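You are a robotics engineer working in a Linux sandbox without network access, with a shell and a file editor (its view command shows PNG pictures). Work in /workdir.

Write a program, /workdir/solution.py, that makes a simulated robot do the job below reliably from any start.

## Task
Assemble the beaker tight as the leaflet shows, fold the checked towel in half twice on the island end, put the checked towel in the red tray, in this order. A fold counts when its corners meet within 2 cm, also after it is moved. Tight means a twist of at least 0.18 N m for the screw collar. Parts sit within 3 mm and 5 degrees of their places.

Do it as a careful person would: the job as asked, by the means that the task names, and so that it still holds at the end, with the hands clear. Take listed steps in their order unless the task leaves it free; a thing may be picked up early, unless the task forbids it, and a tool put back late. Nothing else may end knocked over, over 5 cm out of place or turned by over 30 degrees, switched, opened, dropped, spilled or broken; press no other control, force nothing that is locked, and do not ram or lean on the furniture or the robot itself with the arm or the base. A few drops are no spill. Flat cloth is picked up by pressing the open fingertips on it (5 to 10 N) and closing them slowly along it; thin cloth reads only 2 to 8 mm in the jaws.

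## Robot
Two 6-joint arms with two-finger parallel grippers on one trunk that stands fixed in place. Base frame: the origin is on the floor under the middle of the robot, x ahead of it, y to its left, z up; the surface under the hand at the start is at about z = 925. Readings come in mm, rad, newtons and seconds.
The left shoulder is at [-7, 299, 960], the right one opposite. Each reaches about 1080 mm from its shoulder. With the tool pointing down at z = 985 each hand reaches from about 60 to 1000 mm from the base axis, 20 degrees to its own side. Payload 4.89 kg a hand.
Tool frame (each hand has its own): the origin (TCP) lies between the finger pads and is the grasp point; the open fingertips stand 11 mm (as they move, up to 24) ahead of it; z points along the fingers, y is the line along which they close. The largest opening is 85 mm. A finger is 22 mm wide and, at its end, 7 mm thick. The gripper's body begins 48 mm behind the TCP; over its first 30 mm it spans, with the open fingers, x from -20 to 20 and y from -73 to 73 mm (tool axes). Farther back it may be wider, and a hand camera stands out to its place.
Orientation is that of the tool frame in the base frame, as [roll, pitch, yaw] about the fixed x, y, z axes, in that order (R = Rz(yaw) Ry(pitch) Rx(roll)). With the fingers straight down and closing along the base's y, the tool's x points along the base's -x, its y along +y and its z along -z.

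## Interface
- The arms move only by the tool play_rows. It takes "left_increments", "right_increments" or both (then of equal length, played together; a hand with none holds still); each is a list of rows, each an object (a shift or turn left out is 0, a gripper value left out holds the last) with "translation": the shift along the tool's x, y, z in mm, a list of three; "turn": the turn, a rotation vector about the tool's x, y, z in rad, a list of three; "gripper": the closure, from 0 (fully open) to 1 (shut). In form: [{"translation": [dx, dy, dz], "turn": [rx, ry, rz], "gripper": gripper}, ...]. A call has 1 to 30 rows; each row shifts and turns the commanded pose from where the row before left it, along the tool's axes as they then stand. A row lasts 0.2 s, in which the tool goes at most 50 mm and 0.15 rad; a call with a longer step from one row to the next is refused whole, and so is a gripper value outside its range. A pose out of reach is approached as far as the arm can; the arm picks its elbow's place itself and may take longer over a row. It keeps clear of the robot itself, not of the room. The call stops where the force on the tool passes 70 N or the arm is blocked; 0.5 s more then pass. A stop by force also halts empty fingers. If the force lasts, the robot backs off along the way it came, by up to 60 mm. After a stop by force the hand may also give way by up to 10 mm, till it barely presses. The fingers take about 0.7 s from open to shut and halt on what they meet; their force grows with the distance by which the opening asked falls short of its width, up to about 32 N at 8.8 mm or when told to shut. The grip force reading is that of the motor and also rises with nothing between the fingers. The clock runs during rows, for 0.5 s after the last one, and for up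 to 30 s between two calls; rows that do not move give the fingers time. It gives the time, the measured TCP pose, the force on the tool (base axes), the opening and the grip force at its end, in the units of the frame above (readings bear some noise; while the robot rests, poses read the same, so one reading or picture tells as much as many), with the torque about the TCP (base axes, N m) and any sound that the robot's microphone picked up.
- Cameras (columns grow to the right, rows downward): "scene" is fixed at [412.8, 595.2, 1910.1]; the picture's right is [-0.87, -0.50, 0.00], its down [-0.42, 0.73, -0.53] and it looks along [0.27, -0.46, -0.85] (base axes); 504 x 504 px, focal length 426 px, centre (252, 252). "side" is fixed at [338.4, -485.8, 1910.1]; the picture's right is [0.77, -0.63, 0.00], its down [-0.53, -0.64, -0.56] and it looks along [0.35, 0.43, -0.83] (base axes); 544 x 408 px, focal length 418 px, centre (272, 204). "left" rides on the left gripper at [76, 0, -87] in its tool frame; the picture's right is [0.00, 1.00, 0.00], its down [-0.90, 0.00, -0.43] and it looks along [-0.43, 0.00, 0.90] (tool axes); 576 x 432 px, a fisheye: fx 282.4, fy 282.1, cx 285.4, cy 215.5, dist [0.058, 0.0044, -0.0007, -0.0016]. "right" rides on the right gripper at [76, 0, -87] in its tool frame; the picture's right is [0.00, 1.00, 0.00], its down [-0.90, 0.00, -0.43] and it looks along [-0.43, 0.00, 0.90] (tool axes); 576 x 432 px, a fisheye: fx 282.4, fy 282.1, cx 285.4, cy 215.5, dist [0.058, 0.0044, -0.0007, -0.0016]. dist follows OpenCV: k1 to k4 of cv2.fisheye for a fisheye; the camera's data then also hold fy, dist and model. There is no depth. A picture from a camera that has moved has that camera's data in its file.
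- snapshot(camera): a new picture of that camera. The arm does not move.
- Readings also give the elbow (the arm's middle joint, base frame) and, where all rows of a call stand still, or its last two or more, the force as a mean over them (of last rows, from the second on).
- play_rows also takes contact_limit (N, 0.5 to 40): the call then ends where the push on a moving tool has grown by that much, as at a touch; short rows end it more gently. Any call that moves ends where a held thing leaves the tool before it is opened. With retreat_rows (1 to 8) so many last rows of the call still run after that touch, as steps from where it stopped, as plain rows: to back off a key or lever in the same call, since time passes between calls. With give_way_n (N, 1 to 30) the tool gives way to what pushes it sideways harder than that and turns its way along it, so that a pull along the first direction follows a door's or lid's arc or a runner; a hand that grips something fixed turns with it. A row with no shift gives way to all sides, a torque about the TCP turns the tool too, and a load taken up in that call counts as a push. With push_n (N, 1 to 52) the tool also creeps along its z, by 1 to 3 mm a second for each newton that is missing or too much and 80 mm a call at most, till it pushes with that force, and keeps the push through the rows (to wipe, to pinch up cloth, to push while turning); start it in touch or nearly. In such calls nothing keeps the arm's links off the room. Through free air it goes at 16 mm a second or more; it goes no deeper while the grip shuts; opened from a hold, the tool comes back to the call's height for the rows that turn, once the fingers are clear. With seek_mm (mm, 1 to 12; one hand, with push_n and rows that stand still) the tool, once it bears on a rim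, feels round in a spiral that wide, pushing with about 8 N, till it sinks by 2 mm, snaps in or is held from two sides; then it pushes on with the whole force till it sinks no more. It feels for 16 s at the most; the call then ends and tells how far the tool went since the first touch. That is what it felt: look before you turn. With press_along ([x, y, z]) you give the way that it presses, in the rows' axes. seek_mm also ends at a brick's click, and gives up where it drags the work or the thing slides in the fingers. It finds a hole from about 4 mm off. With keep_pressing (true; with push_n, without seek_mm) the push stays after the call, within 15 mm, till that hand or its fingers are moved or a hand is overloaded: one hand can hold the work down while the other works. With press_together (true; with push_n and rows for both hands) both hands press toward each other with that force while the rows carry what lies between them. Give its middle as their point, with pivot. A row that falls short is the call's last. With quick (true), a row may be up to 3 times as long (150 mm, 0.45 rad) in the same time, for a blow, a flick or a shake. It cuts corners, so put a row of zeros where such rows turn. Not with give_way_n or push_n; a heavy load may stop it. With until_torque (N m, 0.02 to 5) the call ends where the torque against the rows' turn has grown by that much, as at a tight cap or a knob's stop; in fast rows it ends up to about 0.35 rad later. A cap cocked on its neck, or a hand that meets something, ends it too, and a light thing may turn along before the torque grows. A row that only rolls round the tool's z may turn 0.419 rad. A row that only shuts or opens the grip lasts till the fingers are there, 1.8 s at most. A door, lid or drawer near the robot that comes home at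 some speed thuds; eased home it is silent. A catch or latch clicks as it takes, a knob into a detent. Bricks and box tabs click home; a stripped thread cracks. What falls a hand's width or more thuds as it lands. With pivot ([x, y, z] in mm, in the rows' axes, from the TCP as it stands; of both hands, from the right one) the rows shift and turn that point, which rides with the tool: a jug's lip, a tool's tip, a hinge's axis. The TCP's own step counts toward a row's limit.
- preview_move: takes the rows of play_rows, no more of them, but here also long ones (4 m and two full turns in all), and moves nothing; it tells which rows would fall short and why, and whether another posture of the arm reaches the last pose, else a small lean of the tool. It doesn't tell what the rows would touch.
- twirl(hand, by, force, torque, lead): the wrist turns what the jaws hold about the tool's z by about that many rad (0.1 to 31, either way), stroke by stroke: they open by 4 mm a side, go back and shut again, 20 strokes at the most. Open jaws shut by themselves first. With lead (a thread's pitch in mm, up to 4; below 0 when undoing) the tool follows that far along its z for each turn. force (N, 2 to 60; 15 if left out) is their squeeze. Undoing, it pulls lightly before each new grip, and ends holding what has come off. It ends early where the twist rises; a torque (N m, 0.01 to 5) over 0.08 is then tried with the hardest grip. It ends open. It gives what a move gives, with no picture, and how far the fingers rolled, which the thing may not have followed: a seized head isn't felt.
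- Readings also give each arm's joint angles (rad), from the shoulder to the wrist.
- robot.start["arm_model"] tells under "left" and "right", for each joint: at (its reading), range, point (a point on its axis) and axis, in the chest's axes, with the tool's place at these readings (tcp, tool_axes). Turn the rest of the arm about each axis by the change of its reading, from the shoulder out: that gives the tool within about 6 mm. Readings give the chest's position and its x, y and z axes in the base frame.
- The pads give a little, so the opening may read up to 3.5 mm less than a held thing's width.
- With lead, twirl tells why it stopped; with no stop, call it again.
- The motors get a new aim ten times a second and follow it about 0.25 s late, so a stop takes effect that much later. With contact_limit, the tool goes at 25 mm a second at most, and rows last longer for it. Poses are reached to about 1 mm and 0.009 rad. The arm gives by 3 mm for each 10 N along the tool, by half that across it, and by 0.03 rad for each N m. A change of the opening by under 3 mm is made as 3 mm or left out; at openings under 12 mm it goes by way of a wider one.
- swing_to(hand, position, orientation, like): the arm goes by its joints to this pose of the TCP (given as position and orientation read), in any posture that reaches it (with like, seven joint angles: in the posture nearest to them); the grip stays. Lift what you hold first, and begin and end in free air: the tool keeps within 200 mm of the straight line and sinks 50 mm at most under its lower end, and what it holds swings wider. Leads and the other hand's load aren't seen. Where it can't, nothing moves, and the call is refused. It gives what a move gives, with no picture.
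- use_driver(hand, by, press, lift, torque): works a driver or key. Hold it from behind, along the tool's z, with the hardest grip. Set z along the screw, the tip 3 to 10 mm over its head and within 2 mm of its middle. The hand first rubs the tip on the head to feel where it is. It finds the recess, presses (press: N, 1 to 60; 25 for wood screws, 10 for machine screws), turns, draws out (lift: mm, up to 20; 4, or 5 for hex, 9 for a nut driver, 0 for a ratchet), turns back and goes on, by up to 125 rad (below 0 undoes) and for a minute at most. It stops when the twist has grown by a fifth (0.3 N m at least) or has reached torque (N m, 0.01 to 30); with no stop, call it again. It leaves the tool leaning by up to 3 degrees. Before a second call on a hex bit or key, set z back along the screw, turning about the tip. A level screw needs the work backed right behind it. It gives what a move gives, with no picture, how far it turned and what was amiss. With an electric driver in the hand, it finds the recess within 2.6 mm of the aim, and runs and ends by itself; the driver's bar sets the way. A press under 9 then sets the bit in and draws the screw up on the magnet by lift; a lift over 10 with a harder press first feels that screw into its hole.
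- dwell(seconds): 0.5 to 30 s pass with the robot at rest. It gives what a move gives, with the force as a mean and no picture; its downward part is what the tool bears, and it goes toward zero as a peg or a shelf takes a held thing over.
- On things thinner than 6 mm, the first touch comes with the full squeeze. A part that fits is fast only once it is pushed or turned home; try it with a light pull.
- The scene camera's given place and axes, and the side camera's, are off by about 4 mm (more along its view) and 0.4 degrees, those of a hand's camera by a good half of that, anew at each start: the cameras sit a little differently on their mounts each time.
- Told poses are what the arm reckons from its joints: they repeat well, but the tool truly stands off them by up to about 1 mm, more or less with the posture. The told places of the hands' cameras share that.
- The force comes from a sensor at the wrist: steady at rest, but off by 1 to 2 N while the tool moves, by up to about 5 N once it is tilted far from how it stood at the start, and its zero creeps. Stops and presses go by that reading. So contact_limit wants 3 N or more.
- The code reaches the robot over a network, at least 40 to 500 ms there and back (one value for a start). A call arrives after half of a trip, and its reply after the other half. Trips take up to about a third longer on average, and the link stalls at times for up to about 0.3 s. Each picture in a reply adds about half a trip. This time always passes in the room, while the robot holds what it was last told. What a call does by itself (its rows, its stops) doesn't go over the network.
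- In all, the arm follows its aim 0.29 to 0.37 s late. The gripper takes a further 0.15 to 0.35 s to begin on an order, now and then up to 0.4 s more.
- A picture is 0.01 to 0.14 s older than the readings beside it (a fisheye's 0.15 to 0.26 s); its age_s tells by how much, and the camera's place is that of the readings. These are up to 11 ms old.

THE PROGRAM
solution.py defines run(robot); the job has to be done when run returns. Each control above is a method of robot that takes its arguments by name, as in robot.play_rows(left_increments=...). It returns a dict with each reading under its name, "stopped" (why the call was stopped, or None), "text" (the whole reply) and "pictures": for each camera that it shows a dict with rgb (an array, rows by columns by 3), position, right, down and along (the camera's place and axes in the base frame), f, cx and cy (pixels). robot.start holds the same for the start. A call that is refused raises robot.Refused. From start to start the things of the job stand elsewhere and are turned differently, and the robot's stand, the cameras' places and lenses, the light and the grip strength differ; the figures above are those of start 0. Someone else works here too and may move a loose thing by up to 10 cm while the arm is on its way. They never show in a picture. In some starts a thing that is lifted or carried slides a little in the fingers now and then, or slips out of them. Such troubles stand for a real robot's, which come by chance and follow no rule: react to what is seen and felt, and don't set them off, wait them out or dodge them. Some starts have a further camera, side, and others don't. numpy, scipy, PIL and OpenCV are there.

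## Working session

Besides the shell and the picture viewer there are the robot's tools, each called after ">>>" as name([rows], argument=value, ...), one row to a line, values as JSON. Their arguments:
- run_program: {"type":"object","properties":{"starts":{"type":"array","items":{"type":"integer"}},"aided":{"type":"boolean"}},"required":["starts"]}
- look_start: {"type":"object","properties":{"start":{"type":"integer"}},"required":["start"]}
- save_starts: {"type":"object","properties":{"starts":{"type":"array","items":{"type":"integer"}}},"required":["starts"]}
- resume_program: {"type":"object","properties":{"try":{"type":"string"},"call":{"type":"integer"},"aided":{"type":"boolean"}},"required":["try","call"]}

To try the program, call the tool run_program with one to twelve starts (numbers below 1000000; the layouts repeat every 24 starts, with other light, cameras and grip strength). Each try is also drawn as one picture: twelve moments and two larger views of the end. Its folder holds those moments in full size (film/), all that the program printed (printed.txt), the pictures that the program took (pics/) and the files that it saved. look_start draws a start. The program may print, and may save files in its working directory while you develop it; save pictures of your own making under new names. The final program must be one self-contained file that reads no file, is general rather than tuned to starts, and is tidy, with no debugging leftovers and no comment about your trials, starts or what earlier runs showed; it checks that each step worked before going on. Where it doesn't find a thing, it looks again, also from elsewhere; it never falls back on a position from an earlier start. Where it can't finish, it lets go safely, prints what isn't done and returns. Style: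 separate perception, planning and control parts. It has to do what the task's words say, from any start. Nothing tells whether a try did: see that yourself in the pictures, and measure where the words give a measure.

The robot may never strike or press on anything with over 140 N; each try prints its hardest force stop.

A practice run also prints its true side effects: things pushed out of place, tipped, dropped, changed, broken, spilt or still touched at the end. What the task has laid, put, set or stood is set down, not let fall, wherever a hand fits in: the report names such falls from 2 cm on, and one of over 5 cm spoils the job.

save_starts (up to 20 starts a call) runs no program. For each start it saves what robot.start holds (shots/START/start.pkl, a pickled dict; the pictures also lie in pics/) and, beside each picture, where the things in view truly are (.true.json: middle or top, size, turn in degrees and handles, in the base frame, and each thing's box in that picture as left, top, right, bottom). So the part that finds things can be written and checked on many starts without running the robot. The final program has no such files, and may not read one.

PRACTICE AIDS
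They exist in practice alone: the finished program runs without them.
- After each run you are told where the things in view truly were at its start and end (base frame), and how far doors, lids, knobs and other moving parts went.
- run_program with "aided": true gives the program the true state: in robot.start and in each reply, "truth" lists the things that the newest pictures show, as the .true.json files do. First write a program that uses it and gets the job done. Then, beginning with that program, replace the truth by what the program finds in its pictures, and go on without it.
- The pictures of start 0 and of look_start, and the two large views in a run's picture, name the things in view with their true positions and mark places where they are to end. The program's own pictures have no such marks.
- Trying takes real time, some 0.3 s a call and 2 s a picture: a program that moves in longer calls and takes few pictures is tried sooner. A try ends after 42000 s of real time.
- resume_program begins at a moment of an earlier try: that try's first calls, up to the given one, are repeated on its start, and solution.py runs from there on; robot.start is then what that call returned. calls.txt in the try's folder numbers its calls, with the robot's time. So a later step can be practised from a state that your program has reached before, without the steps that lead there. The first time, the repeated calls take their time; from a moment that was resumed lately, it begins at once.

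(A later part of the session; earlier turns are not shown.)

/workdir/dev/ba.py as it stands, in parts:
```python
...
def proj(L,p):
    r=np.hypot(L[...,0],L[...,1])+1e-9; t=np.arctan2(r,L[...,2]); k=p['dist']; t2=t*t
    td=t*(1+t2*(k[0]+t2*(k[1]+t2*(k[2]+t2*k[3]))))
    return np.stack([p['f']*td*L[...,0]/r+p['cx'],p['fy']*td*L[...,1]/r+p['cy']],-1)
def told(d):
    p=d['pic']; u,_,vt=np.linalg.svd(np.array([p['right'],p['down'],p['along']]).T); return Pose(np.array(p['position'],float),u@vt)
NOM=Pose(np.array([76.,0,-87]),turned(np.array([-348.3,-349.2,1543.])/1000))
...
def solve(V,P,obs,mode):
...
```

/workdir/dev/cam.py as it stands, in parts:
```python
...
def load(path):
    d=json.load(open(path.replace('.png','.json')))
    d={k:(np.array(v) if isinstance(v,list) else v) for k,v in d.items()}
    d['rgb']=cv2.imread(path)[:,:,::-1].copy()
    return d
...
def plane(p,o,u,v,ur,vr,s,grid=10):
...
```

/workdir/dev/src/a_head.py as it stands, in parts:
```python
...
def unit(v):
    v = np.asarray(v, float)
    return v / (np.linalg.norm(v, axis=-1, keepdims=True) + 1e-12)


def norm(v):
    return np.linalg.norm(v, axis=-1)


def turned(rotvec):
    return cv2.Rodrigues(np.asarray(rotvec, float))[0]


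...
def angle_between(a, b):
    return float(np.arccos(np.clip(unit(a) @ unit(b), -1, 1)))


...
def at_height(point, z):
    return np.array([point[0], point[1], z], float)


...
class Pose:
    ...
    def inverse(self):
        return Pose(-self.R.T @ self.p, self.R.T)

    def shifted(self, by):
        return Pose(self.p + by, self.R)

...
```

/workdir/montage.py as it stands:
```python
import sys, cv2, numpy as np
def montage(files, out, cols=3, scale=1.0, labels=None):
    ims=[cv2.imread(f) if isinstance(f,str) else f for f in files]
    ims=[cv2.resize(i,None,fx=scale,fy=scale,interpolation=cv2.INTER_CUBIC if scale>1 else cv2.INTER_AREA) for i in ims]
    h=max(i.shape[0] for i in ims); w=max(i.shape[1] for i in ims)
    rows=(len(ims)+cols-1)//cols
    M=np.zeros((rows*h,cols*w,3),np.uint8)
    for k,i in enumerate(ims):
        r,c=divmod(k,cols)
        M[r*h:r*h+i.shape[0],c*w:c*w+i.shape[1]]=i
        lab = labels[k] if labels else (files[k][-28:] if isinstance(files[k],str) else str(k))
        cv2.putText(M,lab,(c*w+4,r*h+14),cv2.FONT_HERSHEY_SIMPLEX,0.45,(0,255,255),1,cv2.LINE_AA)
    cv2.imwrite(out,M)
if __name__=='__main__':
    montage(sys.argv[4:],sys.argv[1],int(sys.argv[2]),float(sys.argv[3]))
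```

View /workdir/v/a.png

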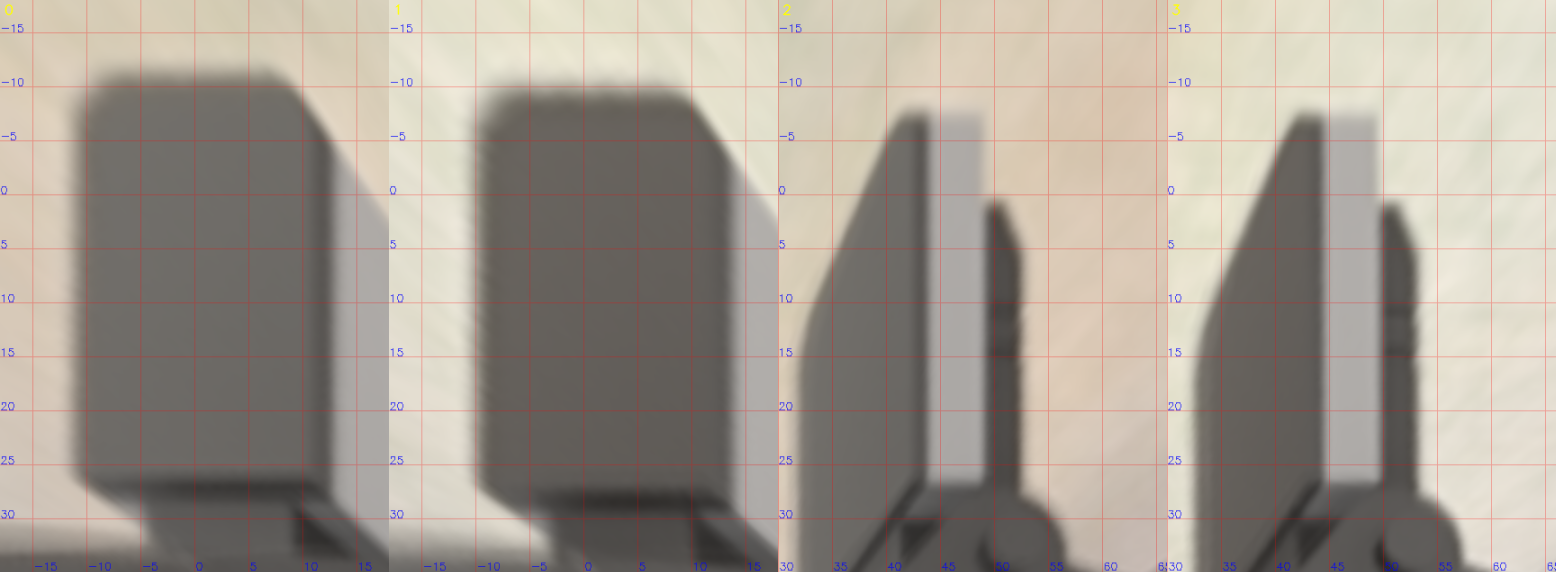

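```bash
cd /workdir && cat > dev/t5.py <<'E'
import sys; sys.path[:0]=['.','dev']
from ba import *
B=pickle.load(open('dev/ba.pkl','rb'))
import collections
S=collections.defaultdict(list)
rng=np.random.default_rng(0)
def disc(c,r0,r1,z,n=60):
    a=rng.uniform(0,6.28,n); r=rng.uniform(r0,r1,n); return np.c_[c[0]+r*np.cos(a),c[1]+r*np.sin(a),np.full(n,z)]
for s in(0,1,2,3,4,5,6,7,8,9,10,12):
    D=pickle.load(open(f'runs/017_start{s}/data.pkl','rb')); x=B[s,'right'][0]
    T={t['name']:t for d in D for t in d['truth']}
    for k,d in enumerate(D):
        if d['side']!='right' or d['tag']!='over': continue
        cam=told(d)@Pose(x[:3],turned(x[3:]/1000)); rgb=d['pic']['rgb'].astype(np.float32)
        def col(P):
            uv=proj(cam.inverse()(P),d['pic']); ok=(uv[:,1]<245)&(uv[:,1]>2)&(uv[:,0]>20)&(uv[:,0]<550)
            uv=np.round(uv[ok]).astype(int); return rgb[uv[:,1],uv[:,0]]
        tb=col(np.c_[rng.uniform(390,520,900),rng.uniform(-550,0,900),np.full(900,925)])
        if len(tb)<30: continue
        w=np.median(tb,0); med=np.median(rgb[:240,40:-40].reshape(-1,3),0)
        if k==6: print(s,'table',w,'median',med)
        def add(n,P):
            c=col(P)
            if len(c): S[n].append(np.log((c+4)/(med+4)))
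        S['table'].append(np.log((tb+4)/(med+4)))
        c=T['beaker cup']['centre']; add('cup',disc(c,0,15,985))
        t=T['screw collar']; add('collar',disc(t['centre'],21,24,t['centre'][2]+10))
        t=T['spout']; add('spout',disc(t['centre'],0,17,t['centre'][2]-10))
        t=T['spout cover']; add('cover',disc(t['centre'],0,20,t['centre'][2]))
        t=T['handle ring']
        if t['tilt']==0: add('ring',disc(t['centre'],26,28,t['foot_top_z'][1]-2))
        if 'drying board' in T: add('board',disc(T['drying board']['centre'],0,100,937,200))
        if 'orange t-shirt' in T: add('shirt',disc(T['orange t-shirt']['centre'],0,60,960,200))
        add('towel',disc(T['checked towel']['centre'],0,140,926,300))
        add('tray',disc(T['tray']['top'],0,100,930,300))
for n,v in S.items():
    v=np.vstack(v); q=[3,15,50,85,97]
    print(f'{n:7}',len(v),'r-g',np.percentile(v[:,0]-v[:,1],q),'b-g',np.percentile(v[:,2]-v[:,1],q),'g',np.percentile(v[:,1],q))
E
python dev/t5.py
python - <<'E'
import pickle,sys
sys.path[:0]=['/workdir']
from montage import montage
ims=[];lab=[]
for s,k in[(10,6),(10,18),(10,19),(2,16),(12,20),(12,22),(8,22),(8,23),(9,22),(1,22),(9,18),(5,18)]:
    d=pickle.load(open(f'/workdir/runs/017_start{s}/data.pkl','rb'))[k]; ims.append(d['pic']['rgb'][:340,68:508,::-1].copy()); lab.append(f"{s} {d['tag']}")
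montage(ims,'/workdir/v/a.png',4,.9,lab)
E
```

```text
0 table [152. 143. 139.] median [146. 124. 108.]
1 table [195. 185. 177.] median [185. 175. 162.]
2 table [159. 156. 153.] median [145. 129. 113.]
3 table [151. 146. 139.] median [141. 133. 125.]
4 table [195. 190. 189.] median [178. 168. 164.]
5 table [174. 155. 140.] median [165. 147. 131.]
6 table [150. 148. 143.] median [136. 135. 126.]
7 table [171. 158. 143.] median [167. 154. 138.]
8 table [178. 160. 145.] median [172. 153. 138.]
9 table [149. 144. 136.] median [138. 120. 100.]
10 table [152. 138. 128.] median [147. 133. 122.]
12 table [213. 198. 177.] median [197. 172. 146.]
table   20821 r-g [-0.11 -0.08 -0.03  0.01  0.03] b-g [-0.02 -0.01  0.02  0.05  0.11] g [-0.12 -0.04  0.08  0.19  0.25]
cup     1896 r-g [-1.77 -1.25 -0.94 -0.81 -0.69] b-g [0.04 0.08 0.1  0.15 0.23] g [-2.29 -1.95 -0.47 -0.07  0.13]
collar  2100 r-g [-0.99 -0.92 -0.86 -0.78 -0.65] b-g [0.08 0.09 0.1  0.13 0.2 ] g [-0.2  -0.11 -0.04  0.03  0.06]
spout   1625 r-g [-0.12 -0.09 -0.04 -0.02  0.  ] b-g [-0.03 -0.02  0.    0.03  0.1 ] g [-0.16 -0.01  0.17  0.34  0.46]
cover   1535 r-g [-0.12 -0.08 -0.03  0.01  0.02] b-g [-0.03 -0.01  0.02  0.07  0.1 ] g [-0.07 -0.02  0.05  0.11  0.16]
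board   5345 r-g [-0.73  0.02  0.17  0.22  0.24] b-g [-0.38 -0.36 -0.33 -0.07  0.09] g [-0.52 -0.33 -0.2  -0.08  0.16]
shirt   4277 r-g [-0.08  0.02  0.3   0.36  0.41] b-g [-0.67 -0.62 -0.48 -0.02  0.05] g [-0.75 -0.35 -0.13  0.12  0.4 ]
towel   4993 r-g [-0.45 -0.38 -0.14 -0.05 -0.02] b-g [-0.32 -0.25 -0.01  0.06  0.12] g [-0.09 -0.01  0.35  0.46  0.58]
```

View /workdir/v/a.png

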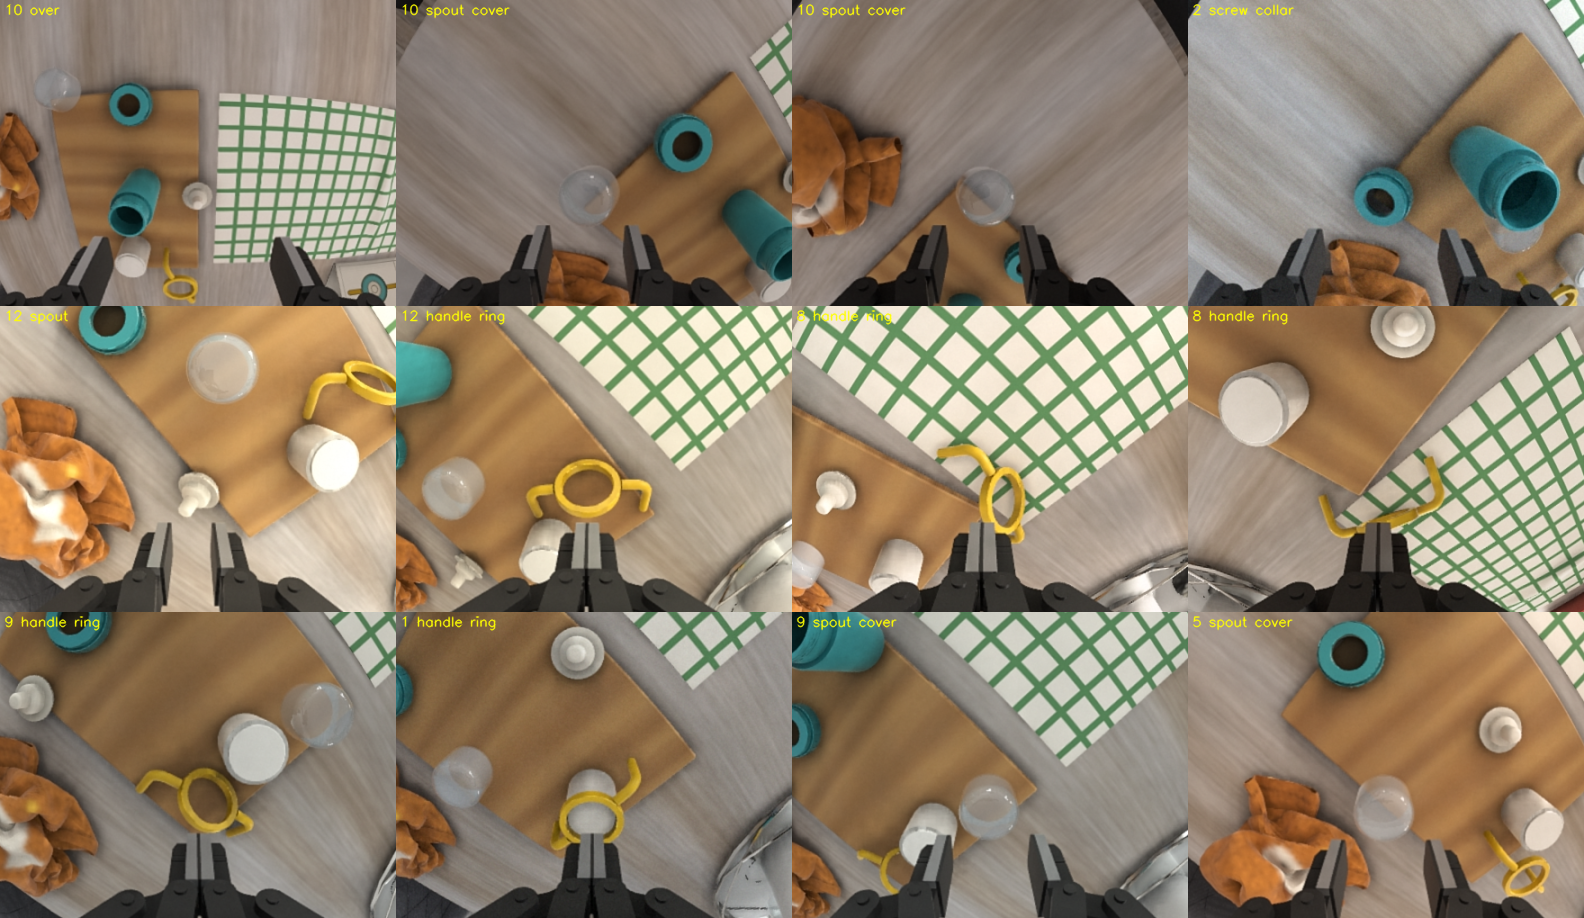

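```bash
cd /workdir && cat > dev/src/b0_shapes.py <<'E'

# ======================================================================================================
# Shapes: the gripper and the things of the job, each as a list of convex pieces
# ======================================================================================================

WIDEST = 85.2
PAD_HALF_WIDTH = 11.0
PAD_THICKNESS = 7.0


def tip_ahead(opening):
    """How far the fingertips stand ahead of the TCP."""
    return float(np.interp(opening, [15, 36, 58, 72, 85], [24, 23, 20, 16.5, 10.5]))


def box(xs, ys, zs):
    return np.array([[x, y, z] for x in xs for y in ys for z in zs], float)


def gripper_pieces(opening):
    """The fingers, their links and the palm, in the tool frame."""
    gap, tip = opening / 2, tip_ahead(opening)
    pieces = [box([-22, 22], [-42, 42], [-52, -75])]
    for side in (-1, 1):
        root = box([-14, 14], side * np.array([gap - 1, gap + 16]), [tip - 39])
        pieces += [box([-PAD_HALF_WIDTH, PAD_HALF_WIDTH], side * np.array([gap, gap + PAD_THICKNESS]), [tip - 38, tip]),
                   box([-8, 8], side * np.array([gap, gap + 13]), [tip - 38, tip - 7]),
                   np.vstack([root, box([-20, 20], side * np.array([0.6 * gap, 0.4 * gap + 52]), [-46]),
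                              box([-20, 20], side * np.array([5, 73]), [-68])])]
    return pieces


def circle(radius, z, count=32):
    turn = np.linspace(0, 2 * np.pi, count, endpoint=False)
    return np.c_[radius * np.cos(turn), radius * np.sin(turn), np.full(count, z)]


def lathe(*profile):
    return [np.vstack([circle(*a), circle(*b)]) for a, b in zip(profile, profile[1:]) if a[1] != b[1]]


def rod(path, radius):
    """A round rod along a path that lies in the x-z plane."""
    path, section = np.array(path, float), circle(radius, 0, 12)
    across = np.cross(unit(np.gradient(path, axis=0)), Y)
    rims = [point + section[:, :1] * side + section[:, 1:2] * Y for point, side in zip(path, across)]
    return [np.vstack(pair) for pair in zip(rims, rims[1:])]


def band(inner, outer, top, bottom):
    corners = np.stack([circle(r, z) for r in (inner, outer) for z in (top, bottom)], axis=1)
    return [np.vstack([corners[k - 1], corners[k]]) for k in range(len(corners))]


def handle_path(side):
    bend = [(45.5 + 12 * np.sin(a), -16.5 + 12 * np.cos(a)) for a in np.linspace(0, np.pi / 2, 4)]
    return [(side * r, 0, z) for r, z in [(29, -4.5), (40, -4.5), *bend, (57.5, -25), (57.5, -50)]]


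@dataclass(eq=False)
class Shape:
    """A rigid thing. Its origin is the middle of its top, its z axis points up when it stands."""
    name: str
    tint: str
    pieces: list
    tilts: tuple = (0,)
    round: bool = True
    hole: float = 0.0

    def __post_init__(self):
        self.points = np.unique(np.vstack(self.pieces).round(3), axis=0)
        self.height = -self.points[:, 2].min()
        self.middle = np.array([0, 0, -self.height / 2])


CUP = Shape('cup', 'teal', lathe((23, 0), (23, -20.5), (28, -20.5), (28, -49), (28, -78), (28, -107)), hole=20)
RING = Shape('handle ring', 'yellow', band(24.5, 30, 0, -8.5) + rod(handle_path(-1), 4.5) + rod(handle_path(1), 4.5),
             tilts=(0, 55), round=False)
SPOUT = Shape('spout', 'white', lathe((5.5, 0), (7.25, -2), (7.25, -17), (12, -22), (14.5, -29.5), (22.5, -29.5),
                                      (22.5, -32), (19.5, -32), (19.5, -40)), tilts=(0, 33))
COLLAR = Shape('screw collar', 'teal', lathe((26.5, 0), (26.5, -7), (29, -7), (29, -21.5)), tilts=(0, 19), hole=16)
COVER = Shape('cover', 'clear', lathe((17, 0), (23, -3), (27, -9), (28.5, -16), (28.5, -44)), tilts=(0, 19))
POST = Shape('post', 'white', lathe((23, 0), (25, -2), (25, -53)))

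E
cat > dev/src/b1_view.py <<'E'

# ======================================================================================================
# Perception
# ======================================================================================================

CAMERA_MOUNT = Pose(np.array([76.0, 0.0, -87.0]), turned([-0.3483, -0.3492, 1.543]))


def ramp(values, low, high):
    return np.clip((values - low) / (high - low), 0, 1)


def sample(image, uv):
    """The image's values at pixel places of any array shape."""
    flat = np.asarray(uv, np.float32).reshape(-1, 2)
    padded = np.vstack([flat, np.zeros((-len(flat) % 512, 2), np.float32)]).reshape(-1, 512, 2)
    values = cv2.remap(image, padded, None, cv2.INTER_LINEAR, borderMode=cv2.BORDER_REPLICATE)
    return values.reshape((-1,) + image.shape[2:])[:len(flat)].reshape(uv.shape[:-1] + image.shape[2:])


class View:
    """A picture of a hand camera. Colours are taken relative to that of the island's top."""

    def __init__(self, picture, opening, correction, cast):
        u, _, vt = np.linalg.svd(np.array([picture['right'], picture['down'], picture['along']], float).T)
        told = Pose(np.array(picture['position'], float), u @ vt)
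        self.camera = told @ correction
        self.tool = told @ CAMERA_MOUNT.inverse()
        self.focal = np.array([picture['f'], picture['fy']])
        self.centre = np.array([picture['cx'], picture['cy']])
        self.bend = np.r_[np.array(picture['dist'])[::-1], 1]
        self.rgb = cv2.GaussianBlur(np.asarray(picture['rgb'], np.float32), (0, 0), 0.7) + 4
        self.size = self.rgb.shape[:2]
        rows, columns = np.indices(self.size)
        margin = np.minimum.reduce([rows, columns, self.size[0] - 1 - rows, self.size[1] - 1 - columns]) < 4
        fingers = cv2.dilate(self.mask([self.tool(piece) for piece in gripper_pieces(opening)]), np.ones((7, 7)))
        self.free = (fingers == 0) & ~margin & (np.hypot(columns - self.centre[0], rows - self.centre[1]) < 300)
        self.cast = self.top_colour() if cast is None else cast
        logs = np.log(self.rgb / self.cast)
        self.red, self.blue = logs[..., 0] - logs[..., 1], logs[..., 2] - logs[..., 1]
        plain = self.free & (np.hypot(self.red, self.blue) < 0.05) & (np.abs(logs[..., 1]) < 0.5)
        self.light = logs[..., 1] - (np.median(logs[..., 1][plain]) if plain.sum() > 2000 else 0)
        r, g, b = np.moveaxis(self.rgb / self.cast, 2, 0)
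        self.colour = np.dstack([0.5 * g, 1.5 * (r - g), 1.5 * (b - g)]).astype(np.float32)
        self._tints = {}

    def top_colour(self):
        """The commonest dull colour near the middle of the picture."""
        middle = np.s_[20:240, 120:-120]
        pixels = self.rgb[middle][self.free[middle]]
        chroma = np.log(pixels[:, [0, 2]] / pixels[:, [1]])
        dull = (norm(chroma - [0.05, -0.05]) < 0.2) & (pixels.max(axis=1) < 250) & (pixels[:, 1] > 70)
        near = norm(chroma - np.median(chroma[dull], axis=0)) < 0.05
        return np.median(pixels[dull & near], axis=0)

    def project(self, points):
        local = (points - self.camera.p) @ self.camera.R
        off = np.hypot(local[..., 0], local[..., 1]) + 1e-9
        angle = np.minimum(np.arctan2(off, local[..., 2]), 1.5)
        return self.centre + self.focal * local[..., :2] * (angle * np.polyval(self.bend, angle ** 2) / off)[..., None]

    def mask(self, pieces):
        image = np.zeros(self.size, np.uint8)
        for piece in pieces:
            cv2.fillConvexPoly(image, cv2.convexHull(np.int32(np.round(16 * self.project(piece)))), 1, shift=4)
        return image

    def tint(self, name):
        """A map that rises by 1 or more from the background to a thing of that colour."""
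        if name not in self._tints:
            self._tints[name] = np.float32(TINTS[name](self.red, self.blue, self.light))
        return self._tints[name]

    def sees(self, hidden=()):
        """1 where the picture shows the room; 0 at the fingers and at the given (shape, pose) pairs."""
        covered = self.mask([pose(piece) for shape, pose in hidden for piece in shape.pieces])
        return np.float32(self.free & (cv2.dilate(covered, np.ones((5, 5))) == 0))


TINTS = {
    'teal': lambda red, blue, light: 2 * ramp(blue - red, 0.2, 0.8) * ramp(blue, -0.15, -0.05),
    'yellow': lambda red, blue, light: 2 * ramp(-blue - 1.5 * np.abs(red - 0.05), 0.2, 0.7),
    'white': lambda red, blue, light: -np.hypot(np.hypot(red, blue) / 0.08, np.minimum(light - 0.35, 0) / 0.12),
    'clear': lambda red, blue, light: -np.hypot(np.hypot(red + 0.06, blue - 0.07) / 0.025, (light - 0.15) / 0.12),
    'light': lambda red, blue, light: light / 0.25,
}


@dataclass
class Outline:
    """Points on a thing's edge as a view shows it, with the picture's direction out of the thing."""
    points: np.ndarray
    uv: np.ndarray
    outward: np.ndarray

    def only(self, keep):
        return Outline(self.points[keep], self.uv[keep], self.outward[keep])


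def marked_edges(view, points, along, outward):
    uv = view.project(points)
    normal = unit(view.project(points + along) - uv) @ [[0, 1], [-1, 0]]
    flip = np.sign(np.sum(normal * (view.project(points + outward) - uv), axis=1))
    return Outline(points, uv, normal * flip[:, None])


def outline(view, shape, pose, spacing=3.0):
    """The silhouette of a shape, with a point about every so many pixels."""
    hulls, points, normals = [], [], []
    for piece in shape.pieces:
        corners = pose(piece)
        uv = view.project(corners)
        order = cv2.convexHull(np.float32(uv), returnPoints=False)[:, 0]
        corners, uv = corners[order], uv[order]
        hulls.append(uv)
        sides = np.roll(uv, -1, axis=0) - uv
        run = np.r_[0, np.cumsum(norm(sides))]
        stops = np.arange((0.618 * len(hulls)) % 1 * spacing, run[-1], spacing)
        k = np.searchsorted(run, stops, side='right') - 1
        share = ((stops - run[k]) / norm(sides[k]))[:, None]
        points.append(corners[k] + share * (np.roll(corners, -1, axis=0)[k] - corners[k]))
        normals.append(unit(sides[k]) @ [[0, -1], [1, 0]])
    points, normals = np.vstack(points), np.vstack(normals)
    edge = Outline(points, view.project(points), normals)
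    origin = np.vstack(hulls).min(axis=0) - 3
    canvas = np.zeros(np.int32(3 * (np.vstack(hulls).max(axis=0) - origin + 3))[::-1], np.uint8)
    for hull in hulls:
        cv2.fillConvexPoly(canvas, np.int32(np.round(48 * (hull - origin))), 1, shift=4)
    outside = [sample(canvas, 3 * (edge.uv + gap * normals - origin)) == 0 for gap in (0.7, 2.0)]
    return edge.only(outside[0] & outside[1])


def hole_rim(view, shape, pose):
    rim = circle(shape.hole, 0, 24)
    facing = pose.axis @ unit(view.camera.p - pose.p) > 0.3
    edge = marked_edges(view, pose(rim), unit(np.cross(Z, rim)) @ pose.R.T, -unit(rim) @ pose.R.T)
    return edge.only(np.full(len(rim), facing))


def edge_offsets(view, tint, seen, edge, reach):
    """For each outline point: how far out the picture's edge lies (pixels), how sure that is, and if it can be seen."""
    steps = np.arange(-int(4 * reach) - 5, int(4 * reach) + 6) / 2
    lines = edge.uv[:, None] + steps[:, None] * edge.outward[:, None]
    colour, tints, clear = sample(view.colour, lines), sample(tint, lines), sample(seen, lines)
    slope = norm(colour[:, 2:] - colour[:, :-2])[:, 1:-1]
    fall = np.tanh(np.maximum(tints[:, :-6] - tints[:, 6:], 0)) * (clear[:, 3:-3] > 0.5)
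    before, here, after = slope[:, :-2], slope[:, 1:-1], slope[:, 2:]
    merit = fall * ((here > before) & (here >= after)) * here ** 0.4 * np.exp(-0.5 * (steps[3:-3] / reach) ** 2)
    pick = np.arange(len(merit)), merit.argmax(axis=1)
    bulge = before[pick] - 2 * here[pick] + after[pick] - 1e-9
    offset = steps[3:-3][pick[1]] + np.clip(0.25 * (before[pick] - after[pick]) / bulge, -0.5, 0.5)
    return offset, fall[pick] * (merit[pick] > 0), clear[:, len(steps) // 2] > 0.5


def align(edges_of, pose, spread, reaches, pivot=None):
    """Move a pose till the edges that edges_of(pose) lists lie on those of the pictures.

    edges_of gives (view, tint, seen, outline) tuples. spread holds the doubt about the given pose: three shifts
    and three turns along its own axes. Returns the pose and the share of its edges that the pictures confirm.
    """
    start, change, support = pose, np.zeros(6), 0.0
    pivot = np.zeros(3) if pivot is None else pivot
    for reach in reaches:
        normal, pull, found, count = np.diag(1 / np.square(spread)), -change / np.square(spread), 0.0, 0.0
        for view, tint, seen, edge in edges_of(pose):
            if len(edge.uv) == 0:
                continue
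            offset, sure, visible = edge_offsets(view, tint, seen, edge, reach)
            shift = np.stack([np.sum((view.project(edge.points + d) - edge.uv) * edge.outward, axis=1)
                              for d in start.R.T], axis=1)
            slopes = np.c_[shift, np.cross((edge.points - pose(pivot)) @ start.R, shift)]
            weight = sure * visible / (1 + (offset / (0.6 * reach)) ** 2) ** 2 / (0.7 * reach) ** 2
            normal = normal + slopes.T @ (slopes * weight[:, None])
            pull = pull + slopes.T @ (weight * offset)
            found += np.sum(sure * visible * np.exp(-0.5 * (offset / 0.9) ** 2))
            count += visible.sum() + 0.1 * (~visible).sum()
        change = change + np.linalg.solve(normal, pull)
        R = turned(change[3:])
        pose, support = start @ Pose(change[:3] + pivot - R @ pivot, R), found / (count + 5)
    return pose, support


def calibrate(view):
    """The hand camera's offset from its told pose, from where it shows the open finger pads."""
    gap, run = WIDEST / 2, np.linspace(-24, 4, 15)
    marks = []
    for side in (-1, 1):
        marks += [((-11, side * gap, z), Z, X) for z in run]
        marks += [((x, side * gap, 10.3), X, -Z) for x in np.linspace(-6, 6, 9)]
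        marks += [((11, side * (gap + 1.2), z), Z, -side * Y) for z in run]
        marks += [((11, side * (gap + 6.5), z), Z, side * Y) for z in run[:10]]
        marks += [((11, side * (gap + y), -26.8), Y, -Z) for y in np.linspace(2.5, 5.5, 5)]
    points, along, darker = (np.array(column, float) for column in zip(*marks))
    tint, everywhere = view.tint('light'), np.ones(view.size, np.float32)

    def edges_of(tool):
        return [(view, tint, everywhere, marked_edges(view, tool(points), along @ tool.R.T, darker @ tool.R.T))]

    def contrast(shift):
        edge = edges_of(view.tool.shifted(view.camera.R @ shift))[0][3]
        return np.tanh(sample(tint, edge.uv - 2 * edge.outward) - sample(tint, edge.uv + 2 * edge.outward)).mean()

    shifts = box(np.arange(-6, 6.1, 1.5), np.arange(-6, 6.1, 1.5), np.arange(-15, 15.1, 3))
    tool = view.tool.shifted(view.camera.R @ max(shifts, key=contrast))
    tool, support = align(edges_of, tool, [3, 3, 3, 0.003, 0.003, 0.003], (3, 2, 1.5, 1, 1, 1), CAMERA_MOUNT.p)
    return view.camera.inverse() @ view.tool @ tool.inverse() @ view.camera, support

E
cat > dev/lib.py <<'E'
import pickle,time,sys,glob
sys.path[:0]=['/workdir']
from montage import montage
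for f in sorted(glob.glob('/workdir/dev/src/[abc]*.py')): exec(compile(open(f).read(),f,'exec'))
np.set_printoptions(precision=2,suppress=True,linewidth=170)
I=Pose(np.zeros(3))
STARTS=(0,1,2,3,4,5,6,7,8,9,10,12)
def data(s): return pickle.load(open(f'/workdir/runs/017_start{s}/data.pkl','rb'))
def bgr(v,k=1): 
    im=np.clip(v.rgb[:,:,::-1]-4,0,255).astype(np.uint8)
    return cv2.resize(im,None,fx=k,fy=k,interpolation=cv2.INTER_CUBIC) if k!=1 else im
def overlay(v,shape,pose,half=55,k=3,col=(0,0,255)):
    im=bgr(v,k); e=outline(v,shape,pose)
    for u in e.uv: cv2.circle(im,tuple(np.int32((u+.5)*k)),1,col,-1)
    c=np.int32(v.project(pose(shape.middle))*k); h=half*k
    im=cv2.copyMakeBorder(im,h,h,h,h,0); c=np.clip(c,0,[576*k,432*k])
    return im[c[1]:c[1]+2*h,c[0]:c[0]+2*h]
E
cat > dev/t6.py <<'E'
exec(open('dev/lib.py').read())
B=pickle.load(open('dev/ba.pkl','rb')); E=[]
for s in STARTS:
    D=data(s); x=B[s,'right'][0]; ref=Pose(x[:3],turned(x[3:]/1000)); es=[];sup=[]
    t=time.time()
    for d in D:
        if d['side']=='right' and d['width']>84:
            c,su=calibrate(View(d['pic'],d['width'],I,None)); sup.append(su)
            e=CAMERA_MOUNT@c@ref.inverse()@CAMERA_MOUNT.inverse()
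            es.append(np.r_[e([0,0,10])-[0,0,10],e([0,0,150])-[0,0,150]])
    es=np.array(es); print(s,np.median(es,0),'sd',es.std(0),'sup',np.round([min(sup),max(sup)],2),round((time.time()-t)/len(sup),2)); E.append(np.median(es,0))
print(np.mean(E,0),np.std(E,0))
ims=[]
for k in(6,16,18,20,22,1):
    d=D[k]; v=View(d['pic'],d['width'],c,None); im=bgr(v); im[~v.free,2]=150; ims.append(im)
montage(ims,'v/a.png',3,.7)
E
python dev/t6.py
```

```text
0 [-0.64 -0.01  0.06 -0.23 -0.57  0.06] sd [0.04 0.01 0.07 0.03 0.05 0.07] sup [0.83 0.89] 0.15
1 [-0.61 -0.35 -0.01 -0.85  0.35 -0.01] sd [0.01 0.01 0.02 0.01 0.03 0.02] sup [0.87 0.91] 0.14
2 [-0.65 -0.37  0.15 -1.38 -0.59  0.15] sd [0.02 0.01 0.03 0.04 0.02 0.03] sup [0.84 0.92] 0.14
3 [-0.45 -0.4  -0.4  -0.34  0.03 -0.4 ] sd [0.03 0.01 0.06 0.03 0.04 0.06] sup [0.81 0.92] 0.15
4 [-0.84 -0.09  1.58 -0.3  -0.34  1.57] sd [0.01 0.02 0.06 0.03 0.05 0.06] sup [0.86 0.91] 0.14
5 [-0.17 -0.54 -0.39 -0.81 -0.48 -0.39] sd [0.03 0.02 0.07 0.03 0.04 0.07] sup [0.88 0.92] 0.14
6 [-0.87 -0.43  1.43 -0.46 -0.57  1.43] sd [0.03 0.01 0.05 0.04 0.04 0.05] sup [0.85 0.92] 0.14
7 [-0.48 -0.35  0.47 -1.12 -0.22  0.47] sd [0.03 0.01 0.04 0.02 0.04 0.04] sup [0.88 0.92] 0.14
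8 [-0.18  0.01 -1.26 -0.2  -0.71 -1.26] sd [0.03 0.01 0.07 0.03 0.04 0.07] sup [0.84 0.88] 0.14
9 [-0.38 -0.41 -0.08 -0.45 -0.59 -0.08] sd [0.03 0.02 0.05 0.04 0.04 0.05] sup [0.87 0.92] 0.14
10 [-0.85 -0.45  0.71 -0.49 -0.24  0.71] sd [0.01 0.01 0.03 0.01 0.03 0.03] sup [0.86 0.91] 0.14
12 [-0.23 -0.2   0.18 -0.8  -0.44  0.18] sd [0.02 0.01 0.03 0.03 0.03 0.03] sup [0.87 0.91] 0.15
[-0.53 -0.3   0.2  -0.62 -0.36  0.2 ] [0.25 0.17 0.75 0.36 0.29 0.75]
```

View /workdir/v/a.png

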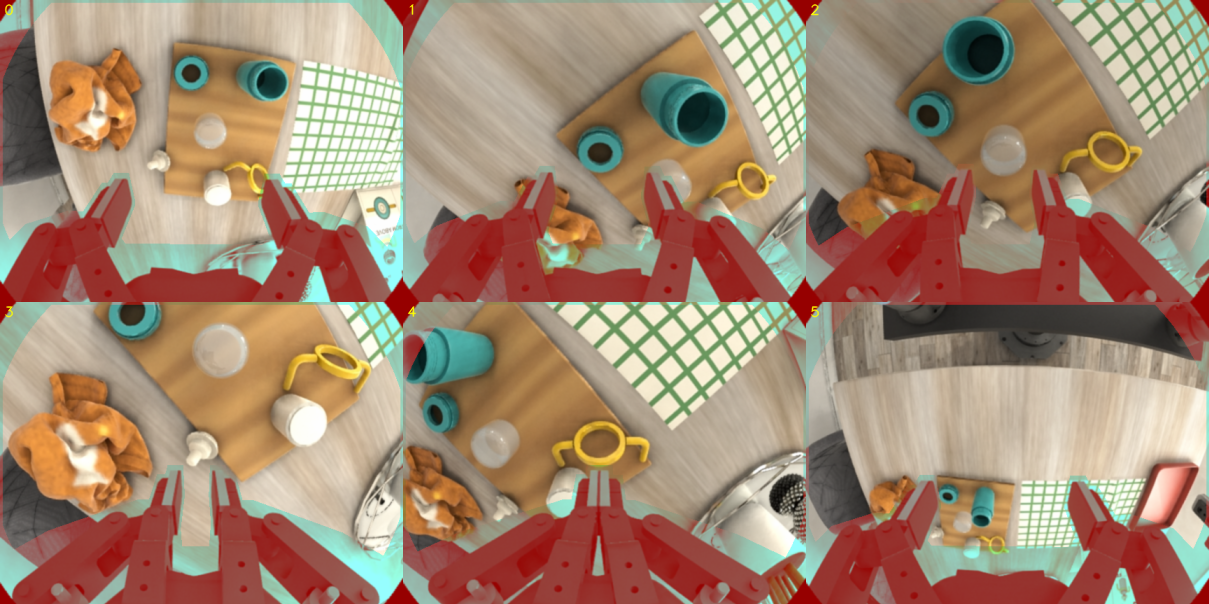

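```bash
cd /workdir && python - <<'E'
s=open('dev/src/b1_view.py').read()
s=s.replace('''CAMERA_MOUNT = Pose(np.array([76.0, 0.0, -87.0]), turned([-0.3483, -0.3492, 1.543]))


''','''
''')
s=s.replace('''    def __init__(self, picture, opening, correction, cast):
        u, _, vt = np.linalg.svd(np.array([picture['right'], picture['down'], picture['along']], float).T)
        told = Pose(np.array(picture['position'], float), u @ vt)
        self.camera = told @ correction
        self.tool = told @ CAMERA_MOUNT.inverse()
''','''    def __init__(self, picture, tool, opening, mount=None, cast=None):
        u, _, vt = np.linalg.svd(np.array([picture['right'], picture['down'], picture['along']], float).T)
        self.tool = tool
        self.camera = Pose(np.array(picture['position'], float), u @ vt) if mount is None else tool @ mount
''')
s=s.replace('''    """The hand camera's offset from its told pose, from where it shows the open finger pads."""''','''    """The hand camera's pose in the tool frame, from where it shows the open finger pads."""''')
s=s.replace("(-11, side * gap, z)","(-10.6, side * gap, z)").replace("((11, side","((11.4, side")
s=s.replace('''    tool, support = align(edges_of, tool, [3, 3, 3, 0.003, 0.003, 0.003], (3, 2, 1.5, 1, 1, 1), CAMERA_MOUNT.p)
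    return view.camera.inverse() @ view.tool @ tool.inverse() @ view.camera, support''','''    lens = (view.tool.inverse() @ view.camera).p
    tool, support = align(edges_of, tool, [3, 3, 3, 0.003, 0.003, 0.003], (3, 2, 1.5, 1, 1, 1), lens)
    return tool.inverse() @ view.camera, support''')
open('dev/src/b1_view.py','w').write(s)
s=open('dev/src/b0_shapes.py').read()
s=s.replace("pieces = [box([-22, 22], [-42, 42], [-52, -75])]","pieces = [box([-30, 30], [-42, 42], [-60, -78])]").replace("0.6 * gap, 0.4 * gap + 52","0.8 * gap, 0.4 * gap + 50").replace("np.array([5, 73])","np.array([10, 73])")
open('dev/src/b0_shapes.py','w').write(s)
E
cat > dev/src/b2_parts.py <<'E'

def edges_in(view, shape, pose, spacing=3.0):
    edge = outline(view, shape, pose, spacing)
    if not shape.hole:
        return edge
    rim = hole_rim(view, shape, pose)
    return Outline(*(np.vstack(pair) for pair in zip(vars(edge).values(), vars(rim).values())))


def grid(centre, radius, step):
    run = np.arange(-(radius // step), radius // step + 1) * step
    return box(run, run, [0]) + centre


def peaks(scores, places, count, apart):
    """The indices of the best places, no two of them close together."""
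    scores, best = scores.copy(), []
    while len(best) < count and scores.max() > 0:
        best.append(scores.argmax())
        scores[norm(places - places[best[-1]]) < apart] = 0
    return best


class Finder:
    """Finds the pose of one shape in a set of views; what the other known things cover is left out."""

    def __init__(self, shape, views, others=()):
        self.shape = shape
        self.sights = [(view, view.tint(shape.tint), view.sees(others)) for view in views]

    def scan(self, R, places):
        """For each place of the shape's origin: how much more like the shape it looks just inside than outside."""
        middle = places.mean(axis=0)
        total, seen_share = np.zeros(len(places)), np.zeros(len(places))
        for view, tint, seen in self.sights:
            ahead = (middle - view.camera.p) @ view.camera.R
            if ahead[2] < 0.3 * norm(ahead):
                continue
            scale = view.focal[0] / norm(ahead)
            edge = outline(view, self.shape, Pose(middle, R), (5 if self.shape.round else 8) * scale)
            uv = view.project(np.float32(edge.points) + np.float32(places - middle)[:, None])
            gap = np.float32(2.5 * scale * edge.outward)
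            visible = sample(seen, uv)
            total += np.mean(visible * np.tanh(sample(tint, uv - gap) - sample(tint, uv + gap)), axis=1)
            seen_share += visible.mean(axis=1)
        return total / (seen_share + 0.2 * len(self.sights))

    def refine(self, pose, shift=6.0, turn=0.25, reaches=(4, 3, 2, 1.5, 1, 1)):
        spread = np.r_[np.broadcast_to(shift, 3), np.broadcast_to(turn, 3)]
        return align(lambda at: [(*sight, edges_in(sight[0], self.shape, at)) for sight in self.sights],
                     pose, spread, reaches, self.shape.middle)

    def settled(self, pose):
        """Refine a pose; a round thing that stands nearly upright is taken to stand upright."""
        pose, support = self.refine(pose)
        if self.shape.round and angle_between(pose.axis, Z) < 0.13:
            upright = Pose(pose(self.shape.middle) - self.shape.middle)
            return self.refine(upright, 3.0, 1e-4, (2, 1, 1))
        return pose, support

    def postures(self):
        for tilt in np.radians(self.shape.tilts):
            if self.shape.round:
                count = 1 if abs(np.sin(tilt)) < 0.01 else 8 if tilt < 1 else 16
                turns = np.linspace(0, 2 * np.pi, count, endpoint=False)
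            else:
                turns = np.arange(0, np.pi if abs(np.sin(tilt)) < 0.01 else 2 * np.pi, np.pi / 14)
            yield from (turned(turn * Z) @ turned(tilt * X) for turn in turns)

    def likely_places(self, centre, radius, floors):
        """A few places on the island where the shape's middle may be."""
        if self.shape.tint in ('teal', 'yellow'):
            places = np.vstack([grid(at_height(centre, z), radius + 40, 5) for z in floors[0] + np.arange(10, 90, 15)])
            looks = [(sample(cv2.GaussianBlur(tint * seen, (0, 0), 2), uv), sample(seen, uv))
                     for view, tint, seen in self.sights for uv in [view.project(places)]]
            hits, visible = np.moveaxis(np.array(looks), 1, 0)
            agreed = np.where(visible > 0.5, hits, 2).min(axis=0) * (visible.sum(axis=0) > min(1.5, len(hits) - 0.5))
            side = int(np.sqrt(len(places) / 6))
            scores = ndimage.gaussian_filter(agreed.reshape(6, side, side).max(axis=0), 2 if self.shape.round else 5)
            places = places[:side * side]
            return places[peaks(scores.ravel() - 0.25 * scores.max() - 0.01, places, 3, 45)]
        tiles = grid(at_height(centre, self.shape.height), radius + 55, 114)
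        places = [grid(tile + floor * Z, 56, 3.5) for tile in tiles for floor in floors]
        scores, places = np.concatenate([self.scan(np.eye(3), tile) for tile in places]), np.vstack(places)
        return places[peaks(scores, places, 5, 25)]

    def search(self, centre, radius, floors):
        """The best pose within about that radius, for a shape that rests at one of the given heights."""
        guesses = []
        for spot in self.likely_places(centre, radius, floors):
            for R in self.postures():
                lift = -(self.shape.points @ R[2]).min() * Z - at_height(R @ self.shape.middle, 0)
                around = (12, 3) if self.shape.round else (28, 4)
                places = np.vstack([grid(at_height(spot, floor) + lift, *around) for floor in floors])
                scores = self.scan(R, places)
                guesses.append((scores.max(), Pose(places[scores.argmax()], R)))
        guesses.sort(key=lambda guess: -guess[0])
        fits = [self.settled(pose) for _, pose in guesses[:4]]
        return max(fits, key=lambda fit: fit[1], default=(None, 0.0))

    def follow(self, pose):
        """The pose of a shape that should still be about where it was."""
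        places = grid(pose.p, 8, 2)
        return self.settled(Pose(places[self.scan(pose.R, places).argmax()], pose.R))

E
cat >> dev/lib.py <<'E'
def views_of(D,side='right'):
    d=[d for d in D if d['side']==side and d['tag']=='start'][0]
    v=View(d['pic'],Pose(d['p'],d['R']),d['width']); mount,_=calibrate(v)
    d=[d for d in D if d['side']==side and d['tag'] in('over','towel')][0]
    cast=v.cast
    return [(d['tag'],View(d['pic'],Pose(d['p'],d['R']),d['width'],mount,cast)) for d in D if d['side']==side]
NAMES={'cup':'beaker cup','handle ring':'handle ring','spout':'spout','screw collar':'screw collar','cover':'spout cover'}
E
cat > dev/t7.py <<'E'
exec(open('dev/lib.py').read())
ims=[];lab=[]; out={}
for s in (map(int,sys.argv[1:]) if sys.argv[1:] else STARTS):
    D=data(s); V=views_of(D); T={t['name']:t for d in D for t in d['truth']}
    O=[v for t,v in V if t=='over']; known=[]; line=f'{s:2}'; t0=time.time()
    for sh in(RING,CUP,COLLAR,POST,SPOUT,COVER):
        pose,sup=Finder(sh,O,known).search(np.array([740,-340,0.]),260,[925,937] if sh is not RING else[925,937,950])
        known.append((sh,pose)); out[s,sh.name]=(pose.p,pose.R)
        if sh is POST: line+=f' | post {sup:.2f} {pose.p[2]:.0f}'
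        else:
            t=T[NAMES[sh.name]]; e=pose([0,0,-27 if sh is RING else -sh.height/2])-t['centre']
            line+=f" | {sh.name[:6]} {sup:.2f} {e[0]:.1f},{e[1]:.1f},{e[2]:.1f} {np.degrees(angle_between(pose.axis,Z)):.0f}/{t['tilt']}"
    print(line,f'{time.time()-t0:.0f}s',flush=True)
pickle.dump(out,open('dev/poses.pkl','wb'))
E
python dev/t7.py
```

```text
 0 | handle 0.79 0.5,0.4,-3.8 7/6 | cup 0.49 -0.9,-1.4,-0.9 0/0 | screw  0.70 -0.7,-1.8,-2.2 0/0 | post 0.71 990 | spout 0.92 -0.4,-1.3,-1.7 0/0 | cover 0.66 0.9,-1.2,-0.8 0/0 10s
 1 | handle 0.72 -0.2,0.3,-1.0 1/0 | cup 0.44 -0.1,-0.3,-0.6 0/0 | screw  0.72 -0.3,1.1,-1.1 0/0 | post 0.64 985 | spout 0.86 -0.3,0.8,0.5 0/0 | cover 0.78 0.5,-0.1,0.9 0/0 10s
 2 | handle 0.68 1.5,-1.3,-0.3 7/6 | cup 0.38 1.1,0.2,-0.6 0/0 | screw  0.57 1.9,-0.6,1.1 22/19 | post 0.71 993 | spout 0.78 1.5,-1.2,-0.4 0/0 | cover 0.69 2.2,-0.7,2.1 8/0 10s
 3 | handle 0.79 1.3,-0.0,-1.9 7/6 | cup 0.44 0.2,-0.1,0.6 0/0 | screw  0.71 0.5,0.3,-0.7 0/0 | post 0.71 990 | spout 0.78 -0.2,0.3,0.9 0/0 | cover 0.80 0.2,0.1,1.8 0/0 10s
 4 | handle 0.76 1.3,0.5,-4.8 6/6 | cup 0.42 -0.9,-0.0,-1.7 0/0 | screw  0.64 -0.8,0.1,-4.1 0/0 | post 0.69 988 | spout 0.84 -0.3,1.0,-3.5 0/0 | cover 0.78 -0.1,-0.0,-1.2 0/0 10s
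 5 | handle 0.72 0.4,0.5,0.6 7/6 | cup 0.47 0.5,0.2,0.4 0/0 | screw  0.66 0.9,0.3,-0.2 0/0 | post 0.79 993 | spout 0.91 0.2,0.1,1.5 0/0 | cover 0.79 -0.1,-0.0,2.0 0/0 9s
 6 | handle 0.73 1.0,-0.2,-4.0 7/6 | cup 0.46 -0.3,0.3,-1.9 0/0 | screw  0.61 -0.9,-1.2,-3.6 0/0 | post 0.69 990 | spout 0.84 -0.1,-0.9,-2.5 0/0 | cover 0.64 0.5,-0.5,-2.0 0/0 9s
 7 | handle 0.66 1.1,0.1,1.6 52/52 | cup 0.45 1.1,-0.5,-1.0 0/0 | screw  0.66 1.3,-0.4,0.3 0/0 | post 0.78 993 | spout 0.84 1.1,-0.4,0.6 0/0 | cover 0.82 0.5,-0.3,2.6 0/0 9s
 8 | handle 0.74 1.4,-1.8,-2.0 58/58 | cup 0.47 -0.5,-0.9,0.7 0/0 | screw  0.67 -0.4,-0.9,-1.0 0/0 | post 0.74 991 | spout 0.81 -0.5,-1.8,-1.1 0/0 | cover 0.72 -0.7,-2.5,1.8 0/0 10s
 9 | handle 0.70 0.9,-1.2,-2.0 53/52 | cup 0.46 -0.2,-0.2,-1.1 0/0 | screw  0.71 -0.4,-0.3,-2.1 0/0 | post 0.72 990 | spout 0.91 0.0,-0.6,-1.1 0/0 | cover 0.81 -0.2,-0.4,-0.4 0/0 10s
10 | handle 0.80 1.2,-0.2,-2.8 7/6 | cup 0.45 -0.2,-0.4,-0.6 0/0 | screw  0.73 -0.8,-0.4,-1.5 0/0 | post 0.75 990 | spout 0.83 -0.2,-0.1,-1.5 0/0 | cover 0.56 -1.6,-1.4,-2.7 23/19 10s
12 | handle 0.66 2.4,-1.5,0.4 59/58 | cup 0.39 1.7,-0.4,-0.4 0/0 | screw  0.61 0.8,-0.5,-0.7 8/0 | post 0.75 993 | spout 0.73 1.0,-0.6,1.4 36/36 | cover 0.78 0.9,-1.5,3.3 0/0 10s
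```

```bash
cd /workdir && cat > dev/t8.py <<'E'
exec(open('dev/lib.py').read())
P=pickle.load(open('dev/poses.pkl','rb')); ims=[];lab=[]
for s,sh,ks in[(5,CUP,(14,15,16)),(5,COLLAR,(16,14)),(5,SPOUT,(20,18)),(5,COVER,(18,20)),(5,POST,(22,)),(5,RING,(22,23)),(12,RING,(22,)),(12,SPOUT,(20,)),(9,COVER,(22,))]:
    D=data(s); V=views_of(D); off=len(D)-len(V); W=[v for t,v in V if t not in('start','cal')]
    known=[(o,Pose(*P[s,o.name])) for o in(CUP,RING,SPOUT,COLLAR,COVER,POST) if o is not sh]
    pose,sup=Finder(sh,W,known).settled(Pose(*P[s,sh.name]))
    for k in ks:
        v=[v for d,(t,v) in zip([d for d in D if d['side']=='right'],V) if d is D[k]][0]
        half=75 if sh in(CUP,RING) else 50
        ims.append(overlay(v,sh,pose,half,300//half//2*1 if False else (2 if half==75 else 3))); lab.append(f'{s} {sh.name} {sup:.2f}')
montage(ims,'v/a.png',5,1.0,lab)
E
python dev/t8.py
```

```text
(no output)
```

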